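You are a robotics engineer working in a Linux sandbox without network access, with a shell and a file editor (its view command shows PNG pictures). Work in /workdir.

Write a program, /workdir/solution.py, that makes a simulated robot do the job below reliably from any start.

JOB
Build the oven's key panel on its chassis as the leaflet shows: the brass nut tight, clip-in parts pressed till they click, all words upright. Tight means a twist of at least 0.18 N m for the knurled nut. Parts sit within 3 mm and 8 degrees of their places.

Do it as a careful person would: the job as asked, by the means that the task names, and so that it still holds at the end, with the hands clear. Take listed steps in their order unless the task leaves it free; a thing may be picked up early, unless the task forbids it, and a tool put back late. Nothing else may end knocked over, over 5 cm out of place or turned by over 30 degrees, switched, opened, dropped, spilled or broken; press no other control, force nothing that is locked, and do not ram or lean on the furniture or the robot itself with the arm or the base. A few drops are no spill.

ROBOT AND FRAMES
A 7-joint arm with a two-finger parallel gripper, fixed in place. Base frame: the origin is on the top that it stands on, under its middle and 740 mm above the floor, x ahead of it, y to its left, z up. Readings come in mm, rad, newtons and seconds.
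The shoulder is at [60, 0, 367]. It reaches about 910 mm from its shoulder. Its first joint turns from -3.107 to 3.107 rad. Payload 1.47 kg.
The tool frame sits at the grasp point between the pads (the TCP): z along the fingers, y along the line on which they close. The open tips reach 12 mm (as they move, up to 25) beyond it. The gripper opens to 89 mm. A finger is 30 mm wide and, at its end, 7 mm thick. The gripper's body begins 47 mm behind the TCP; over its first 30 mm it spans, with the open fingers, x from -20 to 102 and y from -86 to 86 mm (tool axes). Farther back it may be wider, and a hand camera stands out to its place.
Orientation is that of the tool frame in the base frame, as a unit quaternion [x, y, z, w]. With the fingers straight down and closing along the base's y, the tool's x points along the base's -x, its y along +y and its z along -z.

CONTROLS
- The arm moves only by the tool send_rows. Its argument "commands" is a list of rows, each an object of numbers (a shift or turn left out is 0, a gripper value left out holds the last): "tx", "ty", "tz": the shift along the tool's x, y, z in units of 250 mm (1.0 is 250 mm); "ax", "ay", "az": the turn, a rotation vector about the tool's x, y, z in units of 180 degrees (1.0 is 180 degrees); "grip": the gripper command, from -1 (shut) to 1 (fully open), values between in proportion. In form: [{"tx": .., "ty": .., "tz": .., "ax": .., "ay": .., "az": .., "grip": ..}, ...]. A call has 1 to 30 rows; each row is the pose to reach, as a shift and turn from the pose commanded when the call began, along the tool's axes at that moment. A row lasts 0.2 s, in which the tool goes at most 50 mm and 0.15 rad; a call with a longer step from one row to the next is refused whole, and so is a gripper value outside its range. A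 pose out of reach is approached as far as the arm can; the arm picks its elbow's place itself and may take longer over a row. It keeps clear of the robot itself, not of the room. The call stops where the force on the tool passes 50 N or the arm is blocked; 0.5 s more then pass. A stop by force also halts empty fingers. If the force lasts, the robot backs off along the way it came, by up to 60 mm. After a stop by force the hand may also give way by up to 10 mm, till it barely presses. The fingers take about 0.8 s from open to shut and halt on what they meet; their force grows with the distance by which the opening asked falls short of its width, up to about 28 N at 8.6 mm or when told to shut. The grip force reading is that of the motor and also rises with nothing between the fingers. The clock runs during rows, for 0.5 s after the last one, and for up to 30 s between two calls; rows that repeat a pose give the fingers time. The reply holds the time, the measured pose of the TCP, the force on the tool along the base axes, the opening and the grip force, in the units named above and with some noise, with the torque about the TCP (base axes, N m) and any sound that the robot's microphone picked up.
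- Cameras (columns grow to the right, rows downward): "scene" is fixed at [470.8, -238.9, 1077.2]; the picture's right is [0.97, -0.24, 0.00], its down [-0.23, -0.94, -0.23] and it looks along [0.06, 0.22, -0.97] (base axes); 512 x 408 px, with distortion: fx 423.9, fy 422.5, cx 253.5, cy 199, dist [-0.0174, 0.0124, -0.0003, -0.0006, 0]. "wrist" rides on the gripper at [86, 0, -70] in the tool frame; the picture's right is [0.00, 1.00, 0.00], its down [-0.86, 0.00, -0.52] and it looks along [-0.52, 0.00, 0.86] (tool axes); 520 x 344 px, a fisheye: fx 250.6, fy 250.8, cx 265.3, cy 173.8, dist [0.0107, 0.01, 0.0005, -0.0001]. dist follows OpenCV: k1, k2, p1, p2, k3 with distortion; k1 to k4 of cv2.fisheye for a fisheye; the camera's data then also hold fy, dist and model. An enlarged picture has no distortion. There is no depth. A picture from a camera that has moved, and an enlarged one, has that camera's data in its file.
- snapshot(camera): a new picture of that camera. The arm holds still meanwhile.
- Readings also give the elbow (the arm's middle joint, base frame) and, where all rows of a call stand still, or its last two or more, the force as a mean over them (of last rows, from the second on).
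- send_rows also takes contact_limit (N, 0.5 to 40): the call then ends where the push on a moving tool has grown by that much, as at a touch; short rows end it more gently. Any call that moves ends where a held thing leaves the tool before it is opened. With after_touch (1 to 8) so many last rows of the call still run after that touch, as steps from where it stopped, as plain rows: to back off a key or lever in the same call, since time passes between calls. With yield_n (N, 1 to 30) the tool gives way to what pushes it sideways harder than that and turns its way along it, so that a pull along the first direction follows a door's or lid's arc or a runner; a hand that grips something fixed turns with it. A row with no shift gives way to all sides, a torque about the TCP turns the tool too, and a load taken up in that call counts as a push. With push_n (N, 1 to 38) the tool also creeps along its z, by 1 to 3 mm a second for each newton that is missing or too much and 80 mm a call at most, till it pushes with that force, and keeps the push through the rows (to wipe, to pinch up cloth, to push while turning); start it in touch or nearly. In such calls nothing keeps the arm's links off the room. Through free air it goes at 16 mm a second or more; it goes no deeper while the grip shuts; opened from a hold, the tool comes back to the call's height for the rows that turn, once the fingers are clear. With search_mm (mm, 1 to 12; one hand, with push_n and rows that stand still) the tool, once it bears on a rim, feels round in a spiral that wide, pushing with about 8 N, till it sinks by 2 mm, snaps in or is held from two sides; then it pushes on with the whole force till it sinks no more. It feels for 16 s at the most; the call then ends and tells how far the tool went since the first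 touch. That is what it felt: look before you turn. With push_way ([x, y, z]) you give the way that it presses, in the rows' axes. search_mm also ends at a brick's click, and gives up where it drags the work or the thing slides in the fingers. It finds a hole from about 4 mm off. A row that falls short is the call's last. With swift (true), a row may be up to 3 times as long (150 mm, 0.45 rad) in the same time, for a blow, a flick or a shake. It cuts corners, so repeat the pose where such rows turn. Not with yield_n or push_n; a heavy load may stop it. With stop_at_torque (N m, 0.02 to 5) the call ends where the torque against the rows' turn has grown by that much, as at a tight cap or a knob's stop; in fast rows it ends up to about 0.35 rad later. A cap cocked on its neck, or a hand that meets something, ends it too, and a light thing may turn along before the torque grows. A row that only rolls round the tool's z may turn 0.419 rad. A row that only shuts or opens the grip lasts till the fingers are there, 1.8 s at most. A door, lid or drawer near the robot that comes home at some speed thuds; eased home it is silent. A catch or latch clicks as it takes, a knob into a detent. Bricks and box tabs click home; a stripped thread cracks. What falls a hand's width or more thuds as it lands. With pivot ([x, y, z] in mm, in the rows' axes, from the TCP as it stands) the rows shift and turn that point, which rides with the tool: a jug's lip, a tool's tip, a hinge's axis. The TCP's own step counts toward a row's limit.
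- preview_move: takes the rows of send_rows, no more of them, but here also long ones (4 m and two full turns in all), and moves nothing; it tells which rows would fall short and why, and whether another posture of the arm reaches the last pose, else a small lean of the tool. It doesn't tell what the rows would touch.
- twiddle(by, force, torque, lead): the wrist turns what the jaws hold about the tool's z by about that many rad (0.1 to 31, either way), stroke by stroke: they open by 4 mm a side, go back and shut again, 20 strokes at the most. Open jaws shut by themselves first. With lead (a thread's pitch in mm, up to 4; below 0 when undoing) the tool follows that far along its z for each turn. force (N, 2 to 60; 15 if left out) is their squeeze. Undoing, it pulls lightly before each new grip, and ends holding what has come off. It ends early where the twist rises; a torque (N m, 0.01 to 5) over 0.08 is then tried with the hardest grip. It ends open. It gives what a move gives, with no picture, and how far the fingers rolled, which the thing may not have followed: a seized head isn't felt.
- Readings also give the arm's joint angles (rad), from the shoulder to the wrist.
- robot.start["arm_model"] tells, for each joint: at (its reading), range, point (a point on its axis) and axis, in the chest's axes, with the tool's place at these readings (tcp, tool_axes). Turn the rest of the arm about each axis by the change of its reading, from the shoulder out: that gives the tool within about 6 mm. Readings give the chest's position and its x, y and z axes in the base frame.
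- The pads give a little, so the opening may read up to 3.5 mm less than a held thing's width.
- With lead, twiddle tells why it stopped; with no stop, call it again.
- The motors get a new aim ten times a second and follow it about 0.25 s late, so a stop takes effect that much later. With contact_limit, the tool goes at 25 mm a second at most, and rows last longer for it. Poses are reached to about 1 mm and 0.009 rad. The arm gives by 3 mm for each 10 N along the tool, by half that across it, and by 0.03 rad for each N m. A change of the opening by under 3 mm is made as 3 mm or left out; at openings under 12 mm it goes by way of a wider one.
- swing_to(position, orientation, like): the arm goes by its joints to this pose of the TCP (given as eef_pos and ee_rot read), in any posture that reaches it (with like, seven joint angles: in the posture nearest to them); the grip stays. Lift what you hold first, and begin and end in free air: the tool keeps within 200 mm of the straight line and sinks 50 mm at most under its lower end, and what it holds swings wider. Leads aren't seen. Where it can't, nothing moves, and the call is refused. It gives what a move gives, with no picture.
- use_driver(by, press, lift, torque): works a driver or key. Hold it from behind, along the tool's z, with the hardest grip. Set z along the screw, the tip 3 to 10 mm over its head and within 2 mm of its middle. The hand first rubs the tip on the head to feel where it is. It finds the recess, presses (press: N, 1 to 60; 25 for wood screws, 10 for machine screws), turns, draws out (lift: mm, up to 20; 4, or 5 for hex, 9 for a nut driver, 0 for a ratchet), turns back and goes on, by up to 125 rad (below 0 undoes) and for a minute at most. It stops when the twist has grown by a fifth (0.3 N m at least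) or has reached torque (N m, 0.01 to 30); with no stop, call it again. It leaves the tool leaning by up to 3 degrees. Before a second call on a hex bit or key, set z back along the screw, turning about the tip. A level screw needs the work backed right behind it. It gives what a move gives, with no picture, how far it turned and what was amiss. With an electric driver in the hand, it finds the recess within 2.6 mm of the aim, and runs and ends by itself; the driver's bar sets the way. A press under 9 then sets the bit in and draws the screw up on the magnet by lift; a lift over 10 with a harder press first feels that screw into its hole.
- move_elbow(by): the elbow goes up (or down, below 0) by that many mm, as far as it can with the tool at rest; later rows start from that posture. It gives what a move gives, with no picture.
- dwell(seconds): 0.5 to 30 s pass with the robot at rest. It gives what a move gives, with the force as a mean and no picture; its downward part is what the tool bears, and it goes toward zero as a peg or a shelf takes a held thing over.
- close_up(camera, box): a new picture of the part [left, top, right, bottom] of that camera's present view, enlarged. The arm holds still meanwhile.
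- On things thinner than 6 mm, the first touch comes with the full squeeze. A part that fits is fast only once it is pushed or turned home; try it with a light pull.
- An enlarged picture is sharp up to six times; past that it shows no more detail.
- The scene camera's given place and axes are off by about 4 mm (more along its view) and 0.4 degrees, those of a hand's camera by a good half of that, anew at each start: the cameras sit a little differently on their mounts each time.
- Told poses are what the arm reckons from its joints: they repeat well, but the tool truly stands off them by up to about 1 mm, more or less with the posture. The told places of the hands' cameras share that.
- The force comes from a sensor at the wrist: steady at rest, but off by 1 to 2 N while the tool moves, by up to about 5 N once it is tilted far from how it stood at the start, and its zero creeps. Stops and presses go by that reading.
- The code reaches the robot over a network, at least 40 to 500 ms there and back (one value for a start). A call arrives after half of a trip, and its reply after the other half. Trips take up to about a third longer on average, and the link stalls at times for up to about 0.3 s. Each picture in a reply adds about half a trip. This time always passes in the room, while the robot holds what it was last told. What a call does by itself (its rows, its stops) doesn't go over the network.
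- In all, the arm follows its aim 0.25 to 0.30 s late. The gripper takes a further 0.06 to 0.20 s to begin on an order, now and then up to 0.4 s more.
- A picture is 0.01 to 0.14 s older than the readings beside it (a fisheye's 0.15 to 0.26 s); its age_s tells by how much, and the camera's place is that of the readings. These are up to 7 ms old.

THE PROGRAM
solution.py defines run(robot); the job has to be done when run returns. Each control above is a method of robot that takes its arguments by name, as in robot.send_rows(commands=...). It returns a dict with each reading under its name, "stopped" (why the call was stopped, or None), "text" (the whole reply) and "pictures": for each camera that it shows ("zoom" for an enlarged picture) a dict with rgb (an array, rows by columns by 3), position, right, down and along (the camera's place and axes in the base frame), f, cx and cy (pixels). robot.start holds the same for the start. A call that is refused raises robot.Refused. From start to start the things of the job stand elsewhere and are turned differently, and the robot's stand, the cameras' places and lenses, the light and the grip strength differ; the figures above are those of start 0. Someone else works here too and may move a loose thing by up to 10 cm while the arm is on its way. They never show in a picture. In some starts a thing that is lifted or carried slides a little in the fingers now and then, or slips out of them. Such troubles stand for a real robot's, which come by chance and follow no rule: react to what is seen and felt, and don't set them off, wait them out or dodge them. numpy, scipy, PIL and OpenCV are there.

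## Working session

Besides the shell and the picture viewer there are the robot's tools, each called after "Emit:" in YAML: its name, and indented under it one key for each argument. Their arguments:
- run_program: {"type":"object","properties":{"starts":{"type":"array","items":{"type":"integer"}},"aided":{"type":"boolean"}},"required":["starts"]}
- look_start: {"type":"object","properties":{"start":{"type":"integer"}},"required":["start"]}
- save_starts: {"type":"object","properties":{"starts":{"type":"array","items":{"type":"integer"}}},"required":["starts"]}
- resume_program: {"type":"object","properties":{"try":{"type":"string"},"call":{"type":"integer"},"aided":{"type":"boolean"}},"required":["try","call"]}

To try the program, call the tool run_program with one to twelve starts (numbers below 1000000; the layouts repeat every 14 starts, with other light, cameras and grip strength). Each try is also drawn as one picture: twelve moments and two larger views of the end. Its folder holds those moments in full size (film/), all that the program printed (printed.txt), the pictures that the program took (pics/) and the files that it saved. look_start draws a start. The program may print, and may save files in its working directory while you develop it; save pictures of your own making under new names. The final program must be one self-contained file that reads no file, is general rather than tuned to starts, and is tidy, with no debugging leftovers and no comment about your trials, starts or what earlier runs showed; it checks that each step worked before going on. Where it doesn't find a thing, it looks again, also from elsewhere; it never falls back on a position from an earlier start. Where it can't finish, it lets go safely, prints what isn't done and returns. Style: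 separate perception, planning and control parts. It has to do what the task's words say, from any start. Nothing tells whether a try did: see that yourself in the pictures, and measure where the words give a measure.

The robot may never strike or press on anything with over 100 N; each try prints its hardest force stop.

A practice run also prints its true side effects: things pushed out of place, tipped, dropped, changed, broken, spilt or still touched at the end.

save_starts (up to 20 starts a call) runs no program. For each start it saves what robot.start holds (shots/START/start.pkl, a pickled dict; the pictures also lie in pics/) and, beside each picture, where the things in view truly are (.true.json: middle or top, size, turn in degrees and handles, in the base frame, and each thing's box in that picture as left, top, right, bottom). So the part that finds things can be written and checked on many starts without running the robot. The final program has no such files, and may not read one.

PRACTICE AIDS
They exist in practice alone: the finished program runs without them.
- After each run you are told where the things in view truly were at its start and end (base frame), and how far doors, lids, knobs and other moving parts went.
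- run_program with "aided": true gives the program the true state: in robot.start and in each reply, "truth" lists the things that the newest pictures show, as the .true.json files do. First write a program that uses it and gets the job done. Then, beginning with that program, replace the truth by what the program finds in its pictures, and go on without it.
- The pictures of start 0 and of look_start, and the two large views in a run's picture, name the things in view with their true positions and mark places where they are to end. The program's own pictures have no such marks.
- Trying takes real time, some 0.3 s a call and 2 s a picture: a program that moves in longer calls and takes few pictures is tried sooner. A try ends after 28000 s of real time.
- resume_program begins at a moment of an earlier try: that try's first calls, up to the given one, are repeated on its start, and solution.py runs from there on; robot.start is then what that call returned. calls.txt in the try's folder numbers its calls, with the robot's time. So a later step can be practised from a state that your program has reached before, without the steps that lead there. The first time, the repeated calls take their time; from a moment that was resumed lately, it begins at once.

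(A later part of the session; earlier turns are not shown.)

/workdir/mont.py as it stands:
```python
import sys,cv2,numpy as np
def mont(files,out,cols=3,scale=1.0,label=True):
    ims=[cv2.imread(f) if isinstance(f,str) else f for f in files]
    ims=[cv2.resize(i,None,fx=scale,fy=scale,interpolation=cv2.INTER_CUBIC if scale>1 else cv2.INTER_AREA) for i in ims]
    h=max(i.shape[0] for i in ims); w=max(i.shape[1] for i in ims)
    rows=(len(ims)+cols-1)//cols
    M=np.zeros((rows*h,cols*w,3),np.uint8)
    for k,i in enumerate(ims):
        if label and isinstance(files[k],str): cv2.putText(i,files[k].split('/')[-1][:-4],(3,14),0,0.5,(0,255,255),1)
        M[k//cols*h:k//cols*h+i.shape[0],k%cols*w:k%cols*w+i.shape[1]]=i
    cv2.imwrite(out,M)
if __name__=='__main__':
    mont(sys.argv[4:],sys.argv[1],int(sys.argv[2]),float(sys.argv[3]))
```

```bash
cd /workdir && cat src/30_view.py src/32_fit.py src/34_find.py src/36_track.py
```

```text
# =============================================================================
# Perception: pictures and the fitting of shapes to them
# =============================================================================

class View:
    """A picture with its camera's pose in the base frame."""

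    def __init__(self, picture, correction=np.eye(4)):
        self.rgb = np.asarray(picture["rgb"], np.float32)
        self.told = np.eye(4)
        self.told[:3, :3] = Rotation.from_matrix(np.c_[picture["right"], picture["down"], picture["along"]]).as_matrix()
        self.told[:3, 3] = picture["position"]
        self.pose = self.told @ correction
        self.focal = np.array([picture["f"], picture.get("fy", picture["f"])], float)
        self.centre = np.array([picture["cx"], picture["cy"]], float)
        self.model, self.dist = picture.get("model"), picture.get("dist")
        self.size = np.array(self.rgb.shape[1::-1])
        self.shade = np.sqrt(self.rgb + 12.0)
        self.grain_cache = {}

    def grain(self, blur):
        """Where the picture has edges and how they run: (cos, sin) of twice the normal's angle, spread by blur."""
        if blur not in self.grain_cache:
            soft = cv2.GaussianBlur(self.shade, (0, 0), 0.8)
            dx, dy = (cv2.Sobel(soft, cv2.CV_32F, order, 1 - order, scale=0.125) for order in (1, 0))
            grain = np.dstack([(dx * dx - dy * dy).sum(2), 2 * (dx * dy).sum(2)])
            power = np.linalg.norm(grain, axis=2, keepdims=True)
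            grain *= np.sqrt(power) / (power + 0.01) / (np.sqrt(power) + 0.25)
            self.grain_cache[blur] = cv2.GaussianBlur(grain, (0, 0), blur) * max(1.0, 0.6 * blur)
        return self.grain_cache[blur]

    def pixels(self, points):
        """Pixels of points given in the camera's frame."""
        xy, depth = points[..., :2], points[..., 2:]
        if self.model == "fisheye":
            radius = np.maximum(np.linalg.norm(xy, axis=-1, keepdims=True), 1e-9)
            angle = np.arctan2(radius, depth)
            xy = xy / radius * angle * (1 + sum(k * angle ** (2 * i + 2) for i, k in enumerate(self.dist)))
        else:
            xy = xy / np.maximum(depth, 1e-3)
            if self.model == "radial":
                square = np.minimum((xy ** 2).sum(-1, keepdims=True), 1.0)
                xy = xy * (1 + self.dist[0] * square + self.dist[1] * square ** 2)
        return xy * self.focal + self.centre

    def project(self, points):
        return self.pixels(apply(inverse(self.pose), points))

    def shows(self, pixels, border=4):
        return ((pixels > border) & (pixels < self.size - 1 - border)).all(-1)

    def sample(self, pixels, image=None):
        image = self.rgb if image is None else image
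        grid = np.asarray(pixels, np.float32).reshape(-1, pixels.shape[-2], 2)
        values = cv2.remap(image, grid, None, cv2.INTER_LINEAR, borderMode=cv2.BORDER_REPLICATE)
        return values.reshape(pixels.shape[:-1] + image.shape[2:])

    def flat(self, plane, xs, ys, image=None):
        """The picture as it falls on the plane z = 0 of a pose, with a row for each y, and where it has pixels."""
        x, y = np.meshgrid(xs, ys)
        pixels = self.project(apply(plane, np.dstack([x, y, 0 * x])))
        return self.sample(pixels, image), self.shows(pixels, 1)

    def edge_pixels(self, edges, in_camera):
        """Middles, half spans and outward normals of edge pieces in the picture."""
        middle = self.pixels(apply(in_camera, edges.points))
        span = self.pixels(apply(in_camera, edges.points + edges.span)) - middle
        normal = unit(span[:, ::-1] * (1, -1))
        outward = self.pixels(apply(in_camera, edges.points + 0.3 * edges.out)) - middle
        return middle, span, normal * np.where((normal * outward).sum(1) < 0, -1.0, 1.0)[:, None]


class Matches:
    """For each edge piece, the few steps in colour that the picture shows across it."""

    def __init__(self, view, edges, in_camera, reach):
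        self.view, self.edges = view, edges
        self.middle, span, self.normal = view.edge_pixels(edges, in_camera)
        across = np.arange(-np.ceil(reach) - 3, np.ceil(reach) + 3.1, 0.5)
        grid = (self.middle[:, None, None] + np.linspace(-1, 1, 7)[None, :, None, None] * span[:, None, None]
                + across[None, None, :, None] * self.normal[:, None, None])
        slope = ndimage.gaussian_filter1d(view.sample(grid, view.shade).mean(1), 1.8, axis=1, order=1) * 2
        strength = np.linalg.norm(slope, axis=2)
        strength *= slope.sum(2) * edges.tone[:, None] <= 0
        before, here, after = strength[:, :-2], strength[:, 1:-1], strength[:, 2:]
        peak = (here > before) & (here >= after) & (np.abs(across[1:-1]) <= reach)
        place = across[1:-1] + 0.25 * (after - before) / np.maximum(2 * here - before - after, 1e-6)
        best = np.argsort(-here * peak, axis=1)[:, :3]
        self.offset = np.take_along_axis(place, best, 1)
        self.strength = np.take_along_axis(here * peak, best, 1)

    def misses(self, in_camera, points=None):
        """How far each piece lies from where it was sought, along its normal, in pixels."""
        points = self.edges.points if points is None else points
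        return ((self.view.pixels(apply(in_camera, points)) - self.middle) * self.normal).sum(1)


@dataclass
class Fit:
    pose: np.ndarray
    score: float     # share of the edges in sight that the picture bears out
    seen: float      # share of the edges facing the camera that are in sight


def edges_in_sight(shape, T, view, covers=(), margin=1.0):
    """The edges of a shape at pose T that the view shows, and their share; covers are (shape, pose) pairs."""
    edges = shape.seen_from(apply(inverse(T), view.pose[:3, 3]))
    points = apply(T, edges.points)
    keep = view.shows(view.project(points))
    for cover, place in covers:
        back = inverse(place)
        keep &= ~cover.hides(apply(back, points), apply(back, view.pose[:3, 3]), margin)
    return edges.pick(keep), edges.weight[keep].sum() / max(edges.weight.sum(), 1e-9)


def solve_edges(sights, place, slack, rounds):
    """Gauss-Newton on values that place(values, index) turns into a shape's pose in each camera.

    sights(values) gives (view, edges) pairs, slack is the prior's deviation for each value, and
    rounds lists (reach, spread) in pixels. Returns the values and the share of edges that agree.
    """
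    slack = np.array(slack, float)
    values, score = np.zeros(len(slack)), 0.0
    for reach, spread in rounds:
        found = [(index, Matches(view, edges, place(values, index), reach))
                 for index, (view, edges) in enumerate(sights(values)) if len(edges.points) > 5]
        if not found:
            return values, 0.0
        misses = lambda v: np.concatenate([matches.misses(place(v, index)) for index, matches in found])
        start = misses(values)
        slopes = np.stack([(misses(values + step) - start) * 1e3 for step in np.diag(slack) * 1e-3], 1)
        offset = np.concatenate([matches.offset for _, matches in found])
        strength = np.concatenate([matches.strength for _, matches in found])
        weight = np.concatenate([matches.edges.weight for _, matches in found])
        clear = strength ** 2 / (strength ** 2 + 0.15 ** 2)
        change, rows = np.zeros(len(slack)), np.arange(len(start))
        for _ in range(6):
            close = 1 / (1 + ((offset - (start + slopes @ change)[:, None]) / spread) ** 2) ** 2
            best = np.argmax(np.sqrt(strength) * clear * close, axis=1)
            trust = weight * (clear * close)[rows, best]
            normal = slopes.T @ (slopes * trust[:, None]) + np.eye(len(slack))
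            change = np.linalg.solve(normal, slopes.T @ (trust * (offset[rows, best] - start)) - values / slack)
        values, score = values + change * slack, trust.sum() / weight.sum()
    return values, score


def refine(shape, views, guess, slack, covers=(), rounds=((8, 4), (5, 2), (3, 1.5))):
    """Fit a shape's pose; slack is how far it may shift along and turn about its own axes."""
    at = lambda values: guess @ pose(values[:3], values[3:])
    cameras = [inverse(view.pose) for view in views]
    values, score = solve_edges(lambda v: [(view, edges_in_sight(shape, at(v), view, covers)[0]) for view in views],
                                lambda v, index: cameras[index] @ at(v), slack, rounds)
    return Fit(at(values), score, max(edges_in_sight(shape, at(values), view, covers)[1] for view in views))


def search(shape, view, guesses, shifts, blur, covers=(), count=1):
    """The best few of the guessed poses, each tried at all the shifts (base frame); blur is in pixels."""
    camera, scores = inverse(view.pose), np.zeros((len(guesses), len(shifts)))
    offsets = (shifts @ camera[:3, :3].T).astype(np.float32)
    for index, guess in enumerate(guesses):
        edges, _ = edges_in_sight(shape, guess, view, covers)
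        if len(edges.points) > 5:
            edges = edges.pick(np.unique(np.linspace(0, len(edges.points) - 1, 90).astype(int)))
            x, y = view.edge_pixels(edges, camera @ guess)[2].T
            pixels = view.pixels(apply(camera @ guess, edges.points).astype(np.float32) + offsets[:, None])
            grain = view.sample(pixels, view.grain(blur))
            agreement = np.maximum(grain[..., 0] * (x * x - y * y) + grain[..., 1] * 2 * x * y, 0)
            scores[index] = agreement @ edges.weight / edges.weight.sum()
    best = []
    while len(best) < count and (not best or scores.max() > 0):
        i, j = np.unravel_index(np.argmax(scores), scores.shape)
        best.append(shifted(guesses[i], shifts[j]))
        scores[:, np.linalg.norm(shifts - shifts[j], axis=1) < 4] = 0
    return best


def grid(reach, step, axes=((1, 0, 0), (0, 1, 0))):
    """Shifts that fill a disc in the plane of two axes."""
    line = np.arange(-np.floor(reach / step), np.floor(reach / step) + 1) * step
    flat = np.array(list(itertools.product(line, line)))
    return flat[np.linalg.norm(flat, axis=1) <= reach] @ np.array(axes, float)


def calibrate(shape, views, guess):
    """Where the hand camera truly sits and where the chassis is, from views taken at several headings."""
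    slack = [3, 3, 3, 0.006, 0.006, 0.006, 10, 10, 0.02, 0.002, 0.002, 0.05] + [0.2, 0.2, 0.2] * len(views)
    mount = lambda v: pose(v[:3], v[3:6])
    at = lambda v: guess @ pose(v[6:9], v[9:12])
    camera = lambda v, index: shifted(views[index].told @ mount(v), v[12 + 3 * index:15 + 3 * index])

    def sights(values):
        for index, view in enumerate(views):
            view.pose = camera(values, index)
            yield view, edges_in_sight(shape, at(values), view)[0]

    values, score = solve_edges(sights, lambda v, index: inverse(camera(v, index)) @ at(v), slack,
                                ((22, 14), (16, 8), (10, 4), (5, 2), (3, 1.5)))
    return mount(values), Fit(at(values), score, 1.0)


ON_TABLE = (4, 4, 0.5, 0.002, 0.002, 0.08)


def find_chassis(shape, view):
    """The chassis in a wide view, found by its dark plate between two strips of wood."""
    xs, ys = np.arange(250, 800, 3.0), np.arange(-520, 480, 3.0)
    flat, shown = view.flat(flat_pose(0, 0, 13), xs, ys)
    warmth = (flat[..., 0] - flat[..., 2]) / (flat.sum(2) + 60) * shown
    x, y = np.meshgrid(*[np.arange(-53, 54) * 3.0] * 2)
    best = []
    for yaw in np.radians(np.arange(-90, 90, 5)):
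        across, along = np.abs(x * np.cos(yaw) + y * np.sin(yaw)), np.abs(y * np.cos(yaw) - x * np.sin(yaw))
        strips = (across > 50) & (across < 69) & (along < 138)
        others = (across < 85) & (along < 152) & ~strips
        match = cv2.filter2D(warmth, -1, strips / strips.sum() - others / others.sum())
        row, column = np.unravel_index(np.argmax(match), match.shape)
        best.append((match[row, column], xs[column], ys[row], yaw))
    _, x, y, yaw = max(best)
    fits = []
    for flip in (0, np.pi):
        guesses = [flat_pose(x, y, PLATE_HEIGHT, yaw + flip + turn) for turn in np.radians(np.arange(-6, 7, 1.5))]
        for guess in search(shape, view, guesses, grid(80, 2.0), 1.0, count=4):
            fits.append(refine(shape, [view], guess, ON_TABLE, rounds=((3, 2), (2, 1))))
    best = max(fits, key=lambda fit: fit.score * fit.seen)
    return Fit(flat_pose(*best.pose[:2, 3], PLATE_HEIGHT, yaw_of(best.pose)), best.score, best.seen)


def find_sheet(sheet, view, chassis, covers):
    """The leaflet or the key card, which lean back on the table behind the chassis."""
    shape, middle, reach, angle = sheet
    x, y, _ = apply(chassis, (*middle, 0))
    turns = yaw_of(chassis) + np.radians(np.arange(-angle, angle + 1, 3))
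    rough = search(shape, view, [flat_pose(x, y, 0, turn) @ SHEET_LEAN for turn in turns], grid(reach, 6), 2.5, covers, 6)
    fits = []
    for guess in rough:
        guesses = [flat_pose(*guess[:3, 3], yaw_of(guess) + turn) @ SHEET_LEAN for turn in np.radians(np.arange(-3, 4))]
        guess = search(shape, view, guesses, grid(10, 2), 1.0, covers)[0]
        fits.append(refine(shape, [view], guess, (3, 2, 2, 0.02, 0.02, 0.01), covers, ((3, 2), (2, 1.5))))
    return max(fits, key=lambda fit: fit.score * min(2 * fit.seen, 1))


def silhouette(view, shape, place, grow=0.0):
    """The pixels that a shape's blocks cover."""
    mask = np.zeros(view.rgb.shape[:2], np.uint8)
    camera = inverse(view.pose) @ place
    for block in shape.blocks + [(x - r, y - r, z0, x + r, y + r, z1) for x, y, r, z0, z1 in shape.posts]:
        sides = [np.linspace(block[k] - grow, block[k + 3] + grow, 7) for k in range(3)]
        points = apply(camera, list(itertools.product(*sides)))
        points = points[points[:, 2] > 0.2 * np.linalg.norm(points, axis=1)]
        if len(points) > 2:
            cv2.fillConvexPoly(mask, cv2.convexHull(view.pixels(points).astype(np.int32)), 1)
    return mask


def table_colour(view, chassis):
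    """The table's colour beside the chassis."""
    flat, shown = view.flat(chassis @ pose((0, 0, -PLATE_HEIGHT)), np.arange(85, 300, 3.0), np.arange(-130, 130, 3.0))
    return np.median(flat[shown], axis=0)


def colour_miss(part, view, place, table):
    """How far the colour of a part's top is from its own, given that light and glare vary."""
    pixels = view.project(apply(place, part.body.outline(-1.9, part.body.deck, 1.5)))
    pixels = pixels[view.shows(pixels)]
    if len(pixels) < 6:
        return 1.0
    seen = np.median(view.sample(pixels), axis=0) / table
    gain, glare = (values.reshape(-1, 1) for values in np.meshgrid(np.geomspace(0.35, 2.6, 30), np.linspace(0, 2, 41)))
    miss = np.minimum(np.hypot(gain * part.colour, glare), 250 / table) - seen
    return float(np.min(2.5 * np.linalg.norm(miss, axis=1) / (seen.mean() + 0.5)
                        + 0.25 * np.log(gain[:, 0]) ** 2 + 0.18 * glare[:, 0]))


def mark_match(part, view, place):
    """How well a part's print matches the picture as it is posed, and turned by half a turn."""
    rows, columns = part.mark.shape
    xs, ys = ((np.arange(count + 8) - (count + 7) / 2) / MARK_SCALE for count in (columns, rows))
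    flat = view.flat(place @ pose((0, 0, part.body.size[2])), xs, ys)[0].mean(2)
    flat -= cv2.GaussianBlur(flat, (0, 0), 3 * MARK_SCALE)
    mark = cv2.GaussianBlur(part.mark, (0, 0), 0.3 * MARK_SCALE)
    mark -= cv2.GaussianBlur(mark, (0, 0), 3 * MARK_SCALE)
    return [float(cv2.matchTemplate(np.ascontiguousarray(image), mark, cv2.TM_CCOEFF_NORMED).max())
            for image in (flat, flat[::-1, ::-1])]


@dataclass
class Sighting:
    part: Part
    pose: np.ndarray
    quality: float    # about 0.7 for a good sight of the right part, under 0.35 for a wrong one
    legible: bool     # its print, if it has one, was read


def judge(part, view, fit, table):
    """Whether a fitted shape is this part, with its pose turned the way its print reads."""
    quality = fit.score * min(1.0, fit.seen / 0.8) - 0.6 * max(colour_miss(part, view, fit.pose, table) - 0.12, 0)
    if part.mark is None:
        return Sighting(part, fit.pose, quality, True)
    upright, turned = mark_match(part, view, fit.pose)
    place = fit.pose if upright >= turned or not part.worded else fit.pose @ flat_pose(0, 0, 0, np.pi)
    legible = max(upright, turned) > 0.6 and (abs(upright - turned) > 0.15 or not part.worded)
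    return Sighting(part, place, quality + 0.3 * (min(max(upright, turned), 0.7) - 0.6), legible)


def disc(radius):
    return cv2.getStructuringElement(cv2.MORPH_ELLIPSE, (2 * radius + 1,) * 2)


def things_on_table(view, xs, ys, table, covers):
    """A map of what stands out from the table, less the known things and the floor beyond its edge."""
    plane = flat_pose(0, 0, 8)
    known = sum(silhouette(view, shape, place, 1.0) for shape, place in covers).astype(np.float32)
    flat, shown = view.flat(plane, xs, ys, cv2.GaussianBlur(view.rgb, (0, 0), 1.0))
    known = (view.flat(plane, xs, ys, known)[0] > 0) | ~shown
    sharp = np.linalg.norm(view.flat(plane, xs, ys, view.grain(0.5))[0], axis=2)
    light = (flat / table).mean(2)
    tint = np.linalg.norm(flat / table - light[..., None], axis=2) / (light + 0.1)
    bare = (tint < 0.12) & (light > 0.55) & (sharp < 0.25) & ~known
    coarse = cv2.morphologyEx((bare | known)[::3, ::3].astype(np.uint8), cv2.MORPH_CLOSE, disc(15))
    within = cv2.resize(coarse, None, fx=3, fy=3, interpolation=cv2.INTER_NEAREST)[:len(ys), :len(xs)] > 0
    things = cv2.morphologyEx((within & ~bare & ~known).astype(np.uint8), cv2.MORPH_CLOSE, disc(2))
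    labels, _ = ndimage.label(cv2.morphologyEx((ndimage.binary_fill_holes(things) & ~known).astype(np.uint8), cv2.MORPH_OPEN, disc(2)))
    along_border = np.bincount(labels[shown & ~ndimage.binary_erosion(shown)], minlength=labels.max() + 1)
    return (labels > 0) & (along_border[labels] < 150)


def find_parts(view, parts, table, covers, region):
    """All that the view shows of these parts, standing on the table within a region (x0, y0, x1, y1)."""
    xs, ys = np.arange(region[0], region[2], 1.0), np.arange(region[1], region[3], 1.0)
    things = things_on_table(view, xs, ys, table, covers).astype(np.uint8)
    sightings = []
    for body in sorted({part.body for part in parts}, key=lambda body: -body.size[0] * body.size[1]):
        room = cv2.distanceTransform(things, cv2.DIST_L2, 5) > 0.3 * body.size[1]
        labels, count = ndimage.label(room)
        step = 1 if body.size[0] < 15 else 2
        turns = [0.0] if body.round else np.arange(0, np.pi, min(5.0 / body.size[0], 0.2))
        for label in range(1, count + 1):
            rows, columns = np.nonzero(labels[::step, ::step] == label)
            if not 0 < len(rows) < 8000:
                continue
            spots = np.c_[xs[::step][columns], ys[::step][rows], 0 * rows]
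            middle = spots.mean(0)
            guesses = [flat_pose(*middle, turn) for turn in turns]
            for guess in search(body.shape, view, guesses, spots - middle, step, covers, 2 + len(rows) * step ** 2 // 500):
                fit = refine(body.shape, [view], guess, ON_TABLE, covers, ((4, 2), (3, 1.5), (2, 1)))
                seen = [judge(part, view, fit, table) for part in parts if part.body is body]
                sightings += [sighting for sighting in seen if sighting.quality > 0.25]
                if max(sighting.quality for sighting in seen) > (0.52 if body.size[0] > 30 else 0.65):
                    outline = apply(fit.pose, body.outline(-1.0))[:, :2] - region[:2]
                    cv2.fillConvexPoly(things, cv2.convexHull(outline.astype(np.int32)), 0)
    return sightings


def overlap(one, other):
    """Whether two sightings claim the same piece of table."""
    def reaches_into(a, b):
        local = apply(inverse(b.pose) @ a.pose, np.r_[a.part.body.outline(-3.0), [(0, 0, 0)]])[:, :2]
        half = np.array(b.part.body.size[:2]) / 2
        return (np.linalg.norm(local, axis=1) < half[0] if b.part.body.round else (np.abs(local) < half).all(1)).any()
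    return reaches_into(one, other) or reaches_into(other, one)


def assign(sightings, parts):
    """One sighting for each part, the surest first; a small thing inside a large one is part of that."""
    rank = lambda sighting: sighting.quality + 0.1 * np.log(sighting.part.body.size[0] / 20) + 0.1 * sighting.legible
    chosen = {}
    for sighting in sorted(sightings, key=rank, reverse=True):
        if sighting.part in parts and sighting.part not in chosen and not any(overlap(sighting, other) for other in chosen.values()):
            chosen[sighting.part] = sighting
    return chosen


def pixels_per_mm(view, point):
    return view.focal[0] / max(apply(inverse(view.pose), point)[2], 1.0)


def track(shape, view, guess, reach, turns, slack, covers, axes=((1, 0, 0), (0, 1, 0))):
    """Fit a shape that lies within reach of a guess, in the plane of two axes and with one of a few turns."""
    scale = pixels_per_mm(view, guess[:3, 3])
    step = max(reach / 9, 1.5 / scale)
    guesses = [guess @ pose(turn=turn) for turn in turns]
    rounds = ((max(4, 1.2 * step * scale), 3), (4, 2), (3, 1.5))
    fits = [refine(shape, [view], start, slack, covers, rounds)
            for start in search(shape, view, guesses, grid(reach, step, axes), round(0.7 * step * scale), covers, 2)]
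    return max(fits, key=lambda fit: fit.score)


def sight_standing(part, view, guess, table, covers):
    """A closer sight of a part that is thought to stand upright at the guessed pose."""
    turns = [(0, 0, 0)] if part.body.round else [(0, 0, turn) for turn in np.radians(np.arange(-9, 10, 3))]
    fit = track(part.body.shape, view, guess, 8, turns, (2, 2, 0.2, 0.002, 0.002, 0.05), covers)
    fit.pose = flat_pose(*fit.pose[:2, 3], guess[2, 3], yaw_of(fit.pose))
    return judge(part, view, fit, table)


def has_slid(body, place, before, after, hand):
    """Whether a held body has moved in the fingers between two views of the hand camera.

    The body's place and the hand, a (shape, pose) pair, are those of the first view.
    """
    eye, middle, across = before.pose[:3, 3], apply(place, (0, 0, body.size[2] / 2)), hand[1][:3, 1]
    plane, along = pose(middle), unit(middle - eye)
    plane[:3, :3] = np.c_[across, np.cross(along, across), along]
    xs, ys = (np.arange(-half, half, 0.2) for half in (body.size[1] / 2 + 1, (body.size[0] + body.size[2]) / 2 + 8))
    beyond = 2 * apply(plane, [(x, y, 0) for y in ys for x in xs]) - eye
    covered = lambda shape, T, margin: shape.hides(apply(inverse(T), beyond), apply(inverse(T), eye), margin)
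    rows, columns = np.nonzero((covered(body.solid, place, 0.5) & ~covered(*hand, 0.8)).reshape(len(ys), len(xs)))
    steps = []
    for view in (before, after):
        flat = view.flat(view.pose @ inverse(before.pose) @ plane, xs, ys, view.shade)[0]
        slope = np.linalg.norm(ndimage.gaussian_filter(flat, (1.2, 2.5, 0), order=(1, 0, 0)), axis=2)
        steps.append(slope / (slope + 0.08))
    shifts = np.arange(-40, 41)
    likeness = np.array([np.corrcoef(steps[0][rows, columns], steps[1][np.clip(rows + by, 0, len(ys) - 1), columns])[0, 1]
                         for by in shifts])
    return likeness[np.abs(shifts) <= 2].max() < max(likeness.max() - 0.08, 0.12)


@dataclass
class Scene:
    """What is known of the bench."""
    chassis: np.ndarray
    table: np.ndarray                              # its colour
    fixtures: list                                 # (shape, pose) of what is never moved
    loose: dict = field(default_factory=dict)      # poses of the parts on the table
    fitted: list = field(default_factory=list)     # the parts on the chassis

    def things(self, but=None):
        parts = {**self.loose, **{part: self.seat(part) for part in self.fitted}}
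        return ([(CHASSIS, self.chassis)] + self.fixtures
                + [(part.body.solid, place) for part, place in parts.items() if part is not but])

    def assembly(self):
        """The chassis and the parts on it as one shape."""
        shape = Shape().add(CHASSIS, (0, 0, 0))
        for part in self.fitted:
            shape.add(part.body.shape, part.seat)
        return shape

    def seat(self, part):
        return self.chassis @ flat_pose(*part.seat, part.turn)
```

```bash
cd /workdir && cat src/50_kinematics.py src/52_plan.py; cat dev/hooks.py; cat tr.sh
```

```text
# =============================================================================
# Planning: what the arm reaches, what the hand would meet, and how to take a part
# =============================================================================

class Kinematics:
    """The arm's joints, from the model that the robot gives at the start."""

    # Joint angles to start from, and the joint that keeps its angle. The first posture has the elbow up. Two turn
    # the wrist outward, which lets the hand come close to the robot's stand, and two swing the elbow aside.
    POSTURES = [((0, 0.4, 0, 2.0, 0, 0.8, 0), 2), ((0, 0.4, 0, 2.9, 2.5, 0.1, 0), 4), ((0, 0.4, 0, 2.9, -2.5, 0.1, 0), 4),
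                ((0, 0.4, 0.7, 2.0, 0, 0.8, 0), 2), ((0, 0.4, -0.7, 2.0, 0, 0.8, 0), 2)]

    def __init__(self, start):
        model = start["arm_model"]
        chest = pose(start["chest position"])
        chest[:3, :3] = np.transpose(start["chest axes"])
        self.zero, self.limits = np.array(model["at"]), np.array(model["range"])
        self.points, self.axes = apply(chest, model["point"]), unit(model["axis"]) @ chest[:3, :3].T
        self.tool = pose(apply(chest, model["tcp"]))
        self.tool[:3, :3] = chest[:3, :3] @ Rotation.from_matrix(np.transpose(model["tool_axes"])).as_matrix()

    def forward(self, joints):
        """Tool poses, joint points and joint axes for rows of joint angles."""
        T = np.tile(np.eye(4), (len(joints), 1, 1))
        points, axes = [], []
        for point, axis, angle in zip(self.points, self.axes, (joints - self.zero).T):
            points.append(T[:, :3, :3] @ point + T[:, :3, 3])
            axes.append(T[:, :3, :3] @ axis)
            step = np.tile(np.eye(4), (len(joints), 1, 1))
            step[:, :3, :3] = Rotation.from_rotvec(angle[:, None] * axis).as_matrix()
            step[:, :3, 3] = point - step[:, :3, :3] @ point
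            T = T @ step
        return T @ self.tool, np.stack(points, 1), np.stack(axes, 1)

    def solve(self, goals, posture=0):
        """Joint angles for tool poses in one of the postures, and whether each is reached with something to spare."""
        goals = np.reshape(goals, (-1, 4, 4))
        wrist = goals[:, :3, 3] - 200 * goals[:, :3, 2] - self.points[0]
        seed, kept = self.POSTURES[posture]
        joints = np.tile(np.array(seed, float), (len(goals), 1))
        azimuth = np.arctan2(wrist[:, 1], wrist[:, 0])
        joints[:, 0] = azimuth - 0.7 * joints[:, 2]
        joints[:, 6] = wrap(azimuth - joints[:, 4] - np.arctan2(goals[:, 1, 1], goals[:, 0, 1]) + np.pi / 2)
        joints, within = self.follow(goals, joints, kept)
        return joints, within & (np.abs(joints[:, 1] - seed[1]) < (0.6 if kept == 4 else 1.6))

    def follow(self, goals, joints, kept=None):
        """Like solve, but from given joint angles."""
        joints, free = joints.copy(), np.arange(7) != kept
        for _ in range(30):
            tools, points, axes = self.forward(joints)
            turn = Rotation.from_matrix(goals[:, :3, :3] @ tools[:, :3, :3].transpose(0, 2, 1)).as_rotvec()
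            miss = np.c_[goals[:, :3, 3] - tools[:, :3, 3], 300 * turn]
            if np.abs(miss).max() < 0.05:
                break
            slopes = np.concatenate([np.cross(axes, tools[:, None, :3, 3] - points), 300 * axes], 2)[:, free]
            step = np.linalg.solve(slopes @ slopes.transpose(0, 2, 1) + 100 * np.eye(free.sum()), slopes @ miss[..., None])[..., 0]
            joints[:, free] += step / np.maximum(np.abs(step).max(1, keepdims=True) / 0.5, 1)
        joints[:, 6] = wrap(joints[:, 6])
        shoulder, elbow, wrist = points[:, 1], points[:, 3], points[:, 5]
        length = lambda v: np.linalg.norm(v, axis=1)
        spare = length(elbow - shoulder) + length(wrist - elbow) - length(wrist - shoulder)
        within = ((joints > self.limits[:, 0] + 0.08) & (joints < self.limits[:, 1] - 0.08)).all(1)
        return joints, within & (length(miss) < 1.0) & (spare > 8)


STANDOFF = 75.0    # how far back along the fingers a reach begins and ends


def clearance(things, points, pads, reach=12.0, floor=True):
    """For each row of points, how far it keeps from the things, less each point's pad; reach at the most."""
    pads = np.broadcast_to(pads, points.shape[:-1])
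    gaps = np.minimum(points[..., 2] - pads + 3.0 if floor else pads + reach, reach)
    grow, low, high = reach + pads.max(), points.min((0, 1)), points.max((0, 1))
    for shape, place in things:
        corners = apply(place, list(itertools.product(*zip(*shape.bounds))))
        first, last = corners.min(0) - grow, corners.max(0) + grow
        if (first < high).all() and (last > low).all():
            near = points[..., 2] < last[2]
            near[near] = ((points[near] > first) & (points[near] < last)).all(-1)
            if near.any():
                gaps[near] = np.minimum(gaps[near], shape.gap(apply(inverse(place), points[near])) - pads[near])
    return gaps.min(-1)


@lru_cache(maxsize=None)
def hand_points(opening, step):
    """Points over the hand, each with the room that it needs."""
    fingers, palm = finger_shape(opening).skin(step), palm_shape(opening).skin(20.0)
    return np.r_[fingers, palm], np.r_[np.zeros(len(fingers)), np.full(len(palm), 4.0)]


def carried(tools, points):
    return points @ tools[:, :3, :3].transpose(0, 2, 1) + tools[:, None, :3, 3]


def backed(tool, by):
    return tool @ pose((0, 0, -by))


@dataclass
class Grasp:
    place: np.ndarray            # the part's pose
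    hold: np.ndarray             # the tool's pose in the part's frame
    widths: tuple                # the least and the most that the shut jaws may read
    opening: float
    direct: bool                 # the part can be fitted as it is held
    cost: float
    joints: np.ndarray = None    # of the arm at the standoff

    @property
    def tool(self):
        return self.place @ self.hold


def hold_on(body, across, pitch, offset, tips):
    """A hold across the body's width (0) or length (1), or None where the pads would get too little of it."""
    width, length = body.size[1 - across], body.size[across]
    turn = tool_pose((0, 0, 0), across * np.pi / 2, pitch)
    tip = tip_reach(width)
    height = tips - apply(turn, [(-15, 0, tip), (15, 0, tip)])[:, 2].min()
    pad = apply(turn, list(itertools.product(np.arange(-14, 15.0), [0], tip - np.arange(2.5, 25)))) + height * UP
    pad = pad[pad[:, 2] < body.deck][:, [across, 2]]
    if len(pad) == 0:
        return None
    middle = pad[:, 0].mean() - offset
    bite = pad[np.abs(pad[:, 0] - middle) < (1.5 if body.round else length / 2 - 2)]
    if len(bite) < (8 if body.round else 24) or np.ptp(bite[:, 1]) < 2.0:
        return None
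    return shifted(turn, height * UP - middle * heading(across * np.pi / 2))


def settled(hold):
    """A hold as it is once the pads have turned the part square to them and centred it."""
    hold = flat_pose(0, 0, 0, -wrap(np.arctan2(hold[1, 1], hold[0, 1]), np.pi / 2)) @ hold
    return hold @ pose((0, inverse(hold)[1, 3] + 4 * hold[2, 1], 0))


@lru_cache(maxsize=None)
def holds_for(body):
    """The ways to hold a body: (hold, least and most width between the pads, whether it suits the fitting, cost)."""
    holds = []
    heights = sorted({body.tips, 2.0, max(body.deck - 5.5, 2.0)})
    for across, pitch, offset, tips in itertools.product(
            (0,) if body.round else (0, 1), (0, 15, 25, 35, 45, 55, -12, -20), (0, -4, 4, -8, 8, -12, 12, -16, 16), heights):
        width, hold = body.size[1 - across], hold_on(body, across, np.radians(pitch), offset, tips)
        if hold is None or width > FULL_OPENING - 4:
            continue
        suits = across == 0 and pitch == 0 and abs(offset) <= 4 and tips >= body.tips
        cost = 0.3 * abs(offset) + abs(pitch) / 12 + 0.5 * across + (0.4 * (tips - body.tips) if suits else 0.15 * tips)
        holds.append((hold, (width, width), suits, cost))
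        if offset == 0 and tips == 2.0 and width > 20:
            holds += [(*askew, False, cost + extra) for *askew, extra in askew_holds(body, hold, width)]
    return holds


def askew_holds(body, hold, width):
    """For tight corners: the hand leans towards one finger, or is turned against the part's sides."""
    tip = tip_reach(width)
    for lean, twist in itertools.product(np.radians((0, 7, -7)), np.radians((0,) if body.round else (0, 15, -15, 30, -30))):
        span = (width + 30 * abs(np.sin(twist))) / np.cos(twist) + 12 * abs(lean)
        if (lean or twist) and span < FULL_OPENING - 4 and (span * abs(np.sin(twist)) + 30 < max(body.size[:2]) or not twist):
            leaning = shifted(hold @ pose((0, 0, tip), (lean, 0, 0)) @ pose((0, 0, -tip)), abs(lean) * (span / 2 + 10) * UP)
            yield flat_pose(0, 0, 0, twist) @ leaning, (width, span), 40 * abs(lean) + 12 * abs(twist)


class Planner:
    REGRASP_COST = 10.0

    def __init__(self, kinematics, scene):
        self.kinematics, self.scene = kinematics, scene

    def hand_room(self, tool, opening, things, backs=(0, 12, 28, 50, STANDOFF)):
        """The least clearance of the hand on its way along the fingers to a pose."""
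        points, pads = hand_points(round(opening), 3.5)
        return clearance(things, carried(np.array([backed(tool, by) for by in backs]), points), pads).min()

    def arm_room(self, joints, opening, things, load=()):
        """The clearance of the hand, its load and the forearm for rows of joint angles."""
        tools, centres, _ = self.kinematics.forward(joints)
        points, pads = hand_points(round(opening), 8.0)
        points, pads = np.r_[points, np.reshape(load, (-1, 3))], np.r_[pads, np.zeros(len(load))]
        ends = [centres[:, 3], centres[:, 5], tools[:, :3, 3] - 150 * tools[:, :3, 2]]
        links = np.stack([a + (b - a) * share for a, b in zip(ends, ends[1:]) for share in (0.25, 0.5, 0.75, 1)], 1)
        return np.minimum(clearance(things, carried(tools, points), pads), clearance(things, links, np.full(8, 55.0)))

    def reachable(self, tools):
        """Joint angles at the standoffs of tool poses, and whether the arm gets from there to each pose."""
        ends = np.array([(backed(tool, STANDOFF), tool) for tool in tools])
        found, reached = np.zeros((len(ends), 7)), np.zeros(len(ends), bool)
        for posture, (_, kept) in enumerate(self.kinematics.POSTURES):
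            left = ~reached & (np.linalg.norm(ends[:, 1, :2, 3], axis=1) < (330 if kept == 4 else 760 if posture else np.inf))
            if left.any():
                joints, within = self.kinematics.solve(ends[left], posture)
                found[left] = joints[::2]
                reached[left] = within[::2] & within[1::2] & (np.abs(joints[::2] - joints[1::2]).max(1) < 1.0)
        return found, reached

    def suits_seat(self, part, hold, width):
        """Whether a part held so can be put home and let go."""
        tool = self.scene.seat(part) @ hold
        return self.hand_room(tool, width + RELEASE, self.scene.things(part), (0,)) > 0.6

    def grasps(self, part, place):
        """Every grasp of a part that stands at a pose, before the room and the arm's reach are considered."""
        turns = np.arange(0, 2 * np.pi, np.pi / 12) - yaw_of(place) if part.body.round else (0, np.pi)
        for hold, widths, suits, cost in holds_for(part.body):
            suits = suits and self.suits_seat(part, hold, widths[0])
            for turn, (gap, gap_cost) in itertools.product(turns, ((5, 0), (3, 0.7), (1.8, 2))):
                turned = flat_pose(0, 0, 0, turn)
                direct = suits and not (part.worded and turn)
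                frames = (place, turned @ hold) if part.worded else (place @ turned, hold)
                yield Grasp(*frames, widths, min(widths[1] + 2 * gap, FULL_OPENING), direct,
                            cost + gap_cost + self.REGRASP_COST * (not direct))

    def grasp(self, part, joints_now, barred=()):
        """The best grasp of a loose part, leaving out those like the barred tool poses."""
        things, best = self.scene.things(part), None
        grasps = sorted(self.grasps(part, self.scene.loose[part]), key=lambda grasp: grasp.cost)
        for first in range(0, len(grasps), 150):
            batch = grasps[first:first + 150]
            if best and batch[0].cost > best.cost:
                break
            for grasp, joints, within in zip(batch, *self.reachable([grasp.tool for grasp in batch])):
                grasp.joints = joints
                grasp.cost += 0.5 * np.abs(joints - joints_now).max()
                grasp.cost += sum(6.0 * (np.linalg.norm(turn_of(inverse(tool) @ grasp.tool)) < 0.2) for tool in barred)
                if not within or (best and grasp.cost >= best.cost) or self.hand_room(grasp.tool, grasp.opening, things, (0,)) < 0.8:
                    continue
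                room = min(self.hand_room(grasp.tool, grasp.opening, things), self.arm_room(joints[None], grasp.opening, things)[0])
                grasp.cost += max(4.0 - room, 0) ** 2
                if room > 0.8 and (not best or grasp.cost < best.cost):
                    best = grasp
        return best

    def rest_place(self, part, grasp, taken=()):
        """A free spot where a held part can be set down and then taken the way it is fitted."""
        things = self.scene.things(part) + [(Shape().post(45, 0, 21), place) for place in taken]
        spots = apply(self.scene.chassis, list(itertools.product(np.arange(-260, 261, 15.0), np.arange(-125, 141, 15.0), [0])))
        spots[:, 2] = 0
        radius = np.hypot(*part.body.size[:2]) / 2
        room = clearance(things, spots[:, None] + 6 * UP + 100 * UP * [[0], [1]], np.zeros(2), 200.0, floor=False) - radius
        costs = np.linalg.norm(spots - grasp.place[:3, 3], axis=1) / 300 + np.abs(spots[:, 0] - 480) / 200 - np.minimum(room, 40) / 12
        standard = hold_on(part.body, 0, 0.0, 0.0, part.body.tips)
        turns = yaw_of(self.scene.chassis) + np.radians([0, 30, -30, 60, -60, 90, -90, 120, -120, 180])
        for index in [index for index in np.argsort(costs) if room[index] > 10][:60]:
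            places = [flat_pose(*spots[index], turn) for turn in turns]
            within = self.reachable([place @ hold for place in places for hold in (grasp.hold, standard)])[1].reshape(-1, 2)
            for place, (puts, takes) in zip(places, within):
                if (puts and (takes or not part.worded) and self.hand_room(place @ grasp.hold, grasp.widths[1] + 10, things) > 4
                        and self.hand_room(place @ standard, part.body.size[1] + 10, things) > 4):
                    return place
        return None

    def raised(self, joints):
        """Joint angles for a few places above the tool, drawn more and more towards the middle of the arm's reach."""
        tool = self.kinematics.forward(joints[None])[0][0]
        out = np.r_[tool[:2, 3] - self.kinematics.points[0, :2], 0]
        goals = [shifted(tool, up * UP + unit(out) * np.clip(470 - np.linalg.norm(out), -by, by))
                 for up, by in ((60, 0), (90, 50), (130, 110), (220, 200))]
        found, within = self.kinematics.follow(np.array(goals), np.tile(joints, (len(goals), 1)))
        return [[]] + [[angles] for angles in found[within]]

    def route(self, start, goal, opening, things, load=()):
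        """Rows of joint angles that lead from the start to the goal, clear of the things."""
        middle = list(self.kinematics.solve(tool_pose(apply(self.scene.chassis, (0, -60, 280)), 0.0))[0])
        ways = [first + between + last for between in ([], middle) for first in self.raised(start) for last in self.raised(goal)]
        best = (-6.0, None)
        for way in sorted(ways, key=len):
            ends = np.array([start, *way, goal])
            path = np.concatenate([np.linspace(a, b, int(np.abs(b - a).max() / 0.06) + 2) for a, b in zip(ends, ends[1:])])
            room = self.arm_room(path, opening, things, load)
            spare = room.min() - min(room[0], room[-1], 10.0)
            if spare > best[0]:
                best = (spare, ends[1:])
            if spare > -1.0:
                break
        return best[1]

# ---- dev hooks ----
import pickle,time,sys,functools
np.set_printoptions(precision=2,suppress=True,linewidth=200)
_tr=open('trace.txt','w')
def say(*a): print(*a,file=_tr,flush=True)
_print=print
def print(*a,**k):
    _print(*a,**k)
    if 'file' not in k: say('!!',*a)
LOG=[]; VERB=[True]; NCALL=[0]; START=[None]; CUR={}
_SKIP=('time','eef_pos','ee_rot','wrist_force','ft_torque','opening','grasp_force','joint angles','elbow','chest position','chest axes',"joints allow a turn about the tool's z of",'mean force','truth')
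def _where():
    f=sys._getframe(2); names=[]; part=None
    while f:
        n=f.f_code.co_name
        if n not in('call','_logged','move','look','w','<module>','run','build','fit','_run') and f.f_globals is globals():
            names.append(n)
            if part is None and isinstance(f.f_locals.get('part'),Part) and n not in('<listcomp>',): part=f.f_locals['part']
        f=f.f_back
    return '/'.join(names[:2][::-1]),part
_call=Arm.call
def _logged(self,control,**a):
    NCALL[0]+=1; tag,part=_where()
    try: r=_call(self,control,**a)
    except Setback as e:
        say('%3d REFUSED %s %s'%(NCALL[0],tag,e)); raise
    if r.get('pictures'):
        p=list(r['pictures'].values())[0]
        LOG.append(dict(n=NCALL[0],pic=p,tool=self.tool,o=self.opening,truth=r.get('truth'),corr=self.correction.copy(),tag=tag+' '+(part.name if part else '')))
        if 'scene' in CUR and CUR['scene']: s=CUR['scene']; LOG[-1].update(chassis=s.chassis,loose={p.name:T for p,T in s.loose.items()},fitted=[p.name for p in s.fitted],table=s.table,fix=[T for _,T in s.fixtures])
        say('%3d %s #%d %s'%(NCALL[0],control,len(LOG)-1,LOG[-1]['tag']))
    elif 'eef_pos' in r:
        extra=[l[:200] for l in r['text'].split('\n') if l.split(':')[0] not in _SKIP and 'changed by as much as was asked' not in l]
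        say('%3d %-9s %s t=%.1f p=%s F=%s T=%s o=%.1f g=%.0f %s%s'%(NCALL[0],control,tag,r['time'],r['eef_pos'],r['wrist_force'],r['ft_torque'],r['opening'],r['grasp_force'],'STOP ' if r['stopped'] else '',extra or ''))
    return r
Arm.call=_logged
def after(owner,name,note):
    f=getattr(owner,name) if owner else globals()[name]
    @functools.wraps(f)
    def w(*a,**k):
        r=f(*a,**k); note(r,*a); return r
    setattr(owner,name,w) if owner else globals().__setitem__(name,w)
def before(owner,name,note):
    f=getattr(owner,name)
    @functools.wraps(f)
    def w(*a,**k):
        note(*a); return f(*a,**k)
    setattr(owner,name,w)
def _caller(): 
    f=sys._getframe(3)
    return f.f_code.co_name,f.f_locals
after(None,'sight_standing',lambda r,part,view,guess,*a: say('  sight',part.name,'q %.2f'%r.quality,r.legible,r.pose[:2,3]-guess[:2,3],'%.1f'%np.degrees(wrap(yaw_of(r.pose)-yaw_of(guess))),'at',r.pose[:3,3]))
after(None,'has_slid',lambda r,*a: r and say('  SLID'))
def _refined(r,shape,views,guess,*a):
    name,loc=_caller()
    if name=='line_up': say('  base %.2f %.2f'%(r.score,r.seen),(r.pose@inverse(guess)@loc['seat']-loc['seat'])[:3,3])
    if name in('confirm','is_home'): say('  done %.2f %.2f'%(r.score,r.seen),(r.pose-guess)[:3,3],np.degrees(turn_of(inverse(guess)@r.pose)))
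after(None,'refine',_refined)
before(Fitter,'close_on',lambda f,part,g: say('grasp',part.name,'direct',g.direct,'cost %.1f'%g.cost,'open',g.opening,g.joints))
def _pressed(r,arm,force=None):
    f=CUR.get('fitter')
    if f and f.grasp and 'part' in CUR: say('  >> %s'%('press %d'%force if np.ndim(force)==0 else 'touch'),(arm.tool@inverse(f.grasp.hold))[:3,3]-f.scene.seat(CUR['part'])[:3,3],arm.force,arm.heard)
after(Arm,'press',_pressed); after(Arm,'feel',_pressed)
def _fit(f,part):
    CUR.update(fitter=f,part=part); s=f.scene; k=len(s.fitted)
    pickle.dump(dict(chassis=s.chassis,table=s.table,fix=[T for _,T in s.fixtures],loose={p.name:T for p,T in s.loose.items()},fitted=[p.name for p in s.fitted],corr=f.arm.correction,start=START[0],n=NCALL[0]),open('state%d.pkl'%k,'wb')); say('== state',k,part.name,'call',NCALL[0])
before(Fitter,'fit',_fit)
def _bench(r,sv): CUR['scene']=sv.scene; say('corr',sv.arm.correction[:3,3],np.degrees(turn_of(sv.arm.correction)),'chassis',sv.scene.chassis[:3,3],np.degrees(turn_of(sv.scene.chassis)))
after(Surveyor,'find_bench',_bench)
after(Surveyor,'survey',lambda r,sv,*a: say('survey: missing',[p.name for p in sv.parts if p not in sv.scene.loose and p not in sv.scene.fitted]))
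after(Surveyor,'look_for',lambda r,sv,part,*a: say('look_for',part.name,sv.scene.loose[part][:3,3]))
def dump():
    for e in LOG:
        p=e['pic']
        if 'rgb' in p: e['pic']=dict({k:v for k,v in p.items() if k!='rgb'},png=cv2.imencode('.png',np.asarray(p['rgb']))[1])
    pickle.dump(LOG,open('log.pkl','wb'))
def restore(robot,path):
    parts=leaflet_steps(); P={p.name:p for p in parts}
    d=pickle.load(open(path,'rb')); now=robot.start; robot.start=d['start']; START[0]=d['start']; arm=Arm(robot); arm.reading=now; arm.aim=arm.tool; arm.correction=d['corr']; NCALL[0]=d['n']
    sv=Surveyor(arm,parts); sv.scene=Scene(d['chassis'],d['table'],list(zip([ROBOT_STAND]+[s[0] for s in SHEETS],d['fix'])),{P[k]:T for k,T in d['loose'].items()},[P[k] for k in d['fitted']]); sv.planner=Planner(arm.kinematics,sv.scene); CUR['scene']=sv.scene
    return arm,sv,P
_run=run
def run(robot):
    START[0]=dict(robot.start)
    try: experiment(robot) if 'experiment' in globals() else _run(robot)
    finally: dump()
#!/bin/bash
grep -v -E '^ *[0-9]+ (swing_to|send_rows|dwell|close_up|snapshot).*[0-9a-zA-Z] *$' /workdir/runs/$1/trace.txt | cut -c1-${2:-200}
```

```bash
cd /workdir; cat dev/ed.py dev/lib.py lm.py; ls dev runs; nproc
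```

```text
def sub(f,a,b,n=1):
    f=f if '/' in f else [x for x in __import__('glob').glob('/workdir/src/%s*'%f)][0]
    s=open(f).read(); assert a in s,(f,a); open(f,'w').write(s.replace(a,b,n))
def between(f,a,b,new):
    f=f if '/' in f else [x for x in __import__('glob').glob('/workdir/src/%s*'%f)][0]
    s=open(f).read(); i=s.index(a); j=s.index(b,i) if b else len(s); open(f,'w').write(s[:i]+new+s[j:])
import glob,pickle,sys
for f in sorted(glob.glob('/workdir/src/*.py')): exec(compile(open(f).read(),f,'exec'))
np.set_printoptions(precision=2,suppress=True,linewidth=170)
sys.path.insert(0,'/workdir')
from mont import mont
def load(run):
    L=pickle.load(open(glob.glob('/workdir/runs/%s*/log.pkl'%run)[0],'rb'))
    for e in L:
        if 'png' in e['pic']: e['pic']['rgb']=cv2.imdecode(e['pic'].pop('png'),1)
    return L
def draw(view,edges,in_cam,scale=1,trust=None,im=None):
    if im is None: im=cv2.resize(view.rgb[:,:,::-1].astype('u1'),None,fx=scale,fy=scale,interpolation=cv2.INTER_CUBIC)
    m,s,n=view.edge_pixels(edges,in_cam)
    for k,(a,b) in enumerate(zip(m-s*.6,m+s*.6)):
        if np.abs(a).max()>5000: continue
        c=(0,255,0) if edges.outline[k] else (255,255,0)
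        if trust is not None and trust[k]<0.3: c=(0,0,255)
        cv2.line(im,tuple(int(x) for x in ((a+.5)*scale-.5)*16),tuple(int(x) for x in ((b+.5)*scale-.5)*16),c,1,cv2.LINE_AA,4)
    return im
def bundle(views,build,x0,sig,incam,rounds=((14,8),(10,4),(6,2),(4,1.2),(3,1.0),(3,1.0)),hide=None):
    """x: dict of params. build(x)->Shape; incam(x,i)->pose of shape in camera i"""
    keys=list(x0); v0=np.array([x0[k] for k in keys],float); v=v0.copy(); sg=np.array([sig.get(k,sig.get('*')) for k in keys])
    D=lambda v: dict(zip(keys,v))
    for reach,spread in rounds:
        x=D(v); sh=build(x); ms=[]
        for i,vw in enumerate(views):
            T=incam(x,i); e=sh.seen_from(inverse(T)[:3,3],cull=False); keep=(e.weight>0)&vw.shows(vw.pixels(apply(T,e.points)))
            if hide is not None: keep&=~hide(i,apply(T,e.points))
            ms.append((Matches(vw,e.pick(keep),T,reach),keep))
        def miss(x,sh,only=None):
            out=[]
            for i,(m,keep) in enumerate(ms):
                T=incam(x,i)
                out.append(m.misses(T,None if sh is None else sh.seen_from(inverse(T)[:3,3],cull=False).points[keep]))
            return np.concatenate(out)
        r0=miss(x,None); J=np.zeros((len(r0),len(v)))
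        for j,k in enumerate(keys):
            d=v.copy(); d[j]+=1e-3; x1=D(d)
            J[:,j]=(miss(x1,build(x1) if not k.startswith('_') else None)-r0)/1e-3
        dv=np.zeros(len(v)); off=np.concatenate([m.offset for m,_ in ms]); st=np.concatenate([m.strength for m,_ in ms]); wt=np.concatenate([m.edges.weight for m,_ in ms])
        for it in range(8):
            gap=off-(r0+J@dv)[:,None]; clear=st**2/(st**2+.15**2); close=1/(1+(gap/spread)**2)**2
            b=np.argmax(np.sqrt(st)*clear*close,1)[:,None]; tk=lambda a:np.take_along_axis(a,b,1)[:,0]
            w=tk(clear*close)*wt/0.5**2
            H=J.T@(J*w[:,None])+np.diag(1/sg**2); dv=np.linalg.solve(H,J.T@(w*(tk(off)-r0))-(v-v0)/sg**2)
        v=v+dv; g=tk(off)-r0-J@dv
        print('reach',reach,'rms %.2f'%np.sqrt((w*g**2).sum()/w.sum()),'inl %.2f'%((w*.25).sum()/wt.sum()))
    return D(v),dict(zip(keys,np.sqrt(np.diag(np.linalg.inv(H)))))
import sys,re
exec(open('/workdir/dev/lib.py').read())
L=load(sys.argv[1])
pat=sys.argv[2]; cols=int(sys.argv[3]); sc=float(sys.argv[4])
ims=[]
for i,e in enumerate(L):
    if re.search(pat,'#%d %s'%(i,e['tag'])):
        im=e['pic']['rgb'][:,:,::-1].copy(); cv2.putText(im,'%d %s'%(i,e['tag']),(3,16),0,0.55,(0,255,255),1); ims.append(im)
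print(len(ims)); mont(ims,sys.argv[5] if len(sys.argv)>5 else 'v/a.png',cols,sc)
dev:
base.py
ch.pkl
e1.py
e10.py
e2.py
e3.py
e4.py
e5.py
e6.py
e7.py
e8.py
e9.py
ed.py
faces.pkl
hooks.py
lib.py
m_ch.py
m_p.py
rect.py
resume.py
scenes.pkl
src_014
t1.py
t10.py
t11.py
t12.py
t13.py
t14.py
t15.py
t16.py
t17.py
t2.py
t3.py
t4.py
t5.py
t6.py
t7.py
t8.py
t9.py

runs:
002_start1
003_start0
004_start0
005_start4
006_start4
007_start9
008_start13
009_start4
010_start3
011_start14
011_start15
011_start16
011_start18
011_start19
011_start20
011_start21
011_start22
011_start23
011_start25
011_start26
011_start27
012_start14
013_start14
014_start15
014_start16
014_start18
014_start20
014_start26
014_start27
015_start18
016_start18
017_start28
017_start29
017_start31
017_start33
017_start35
017_start36
2
```

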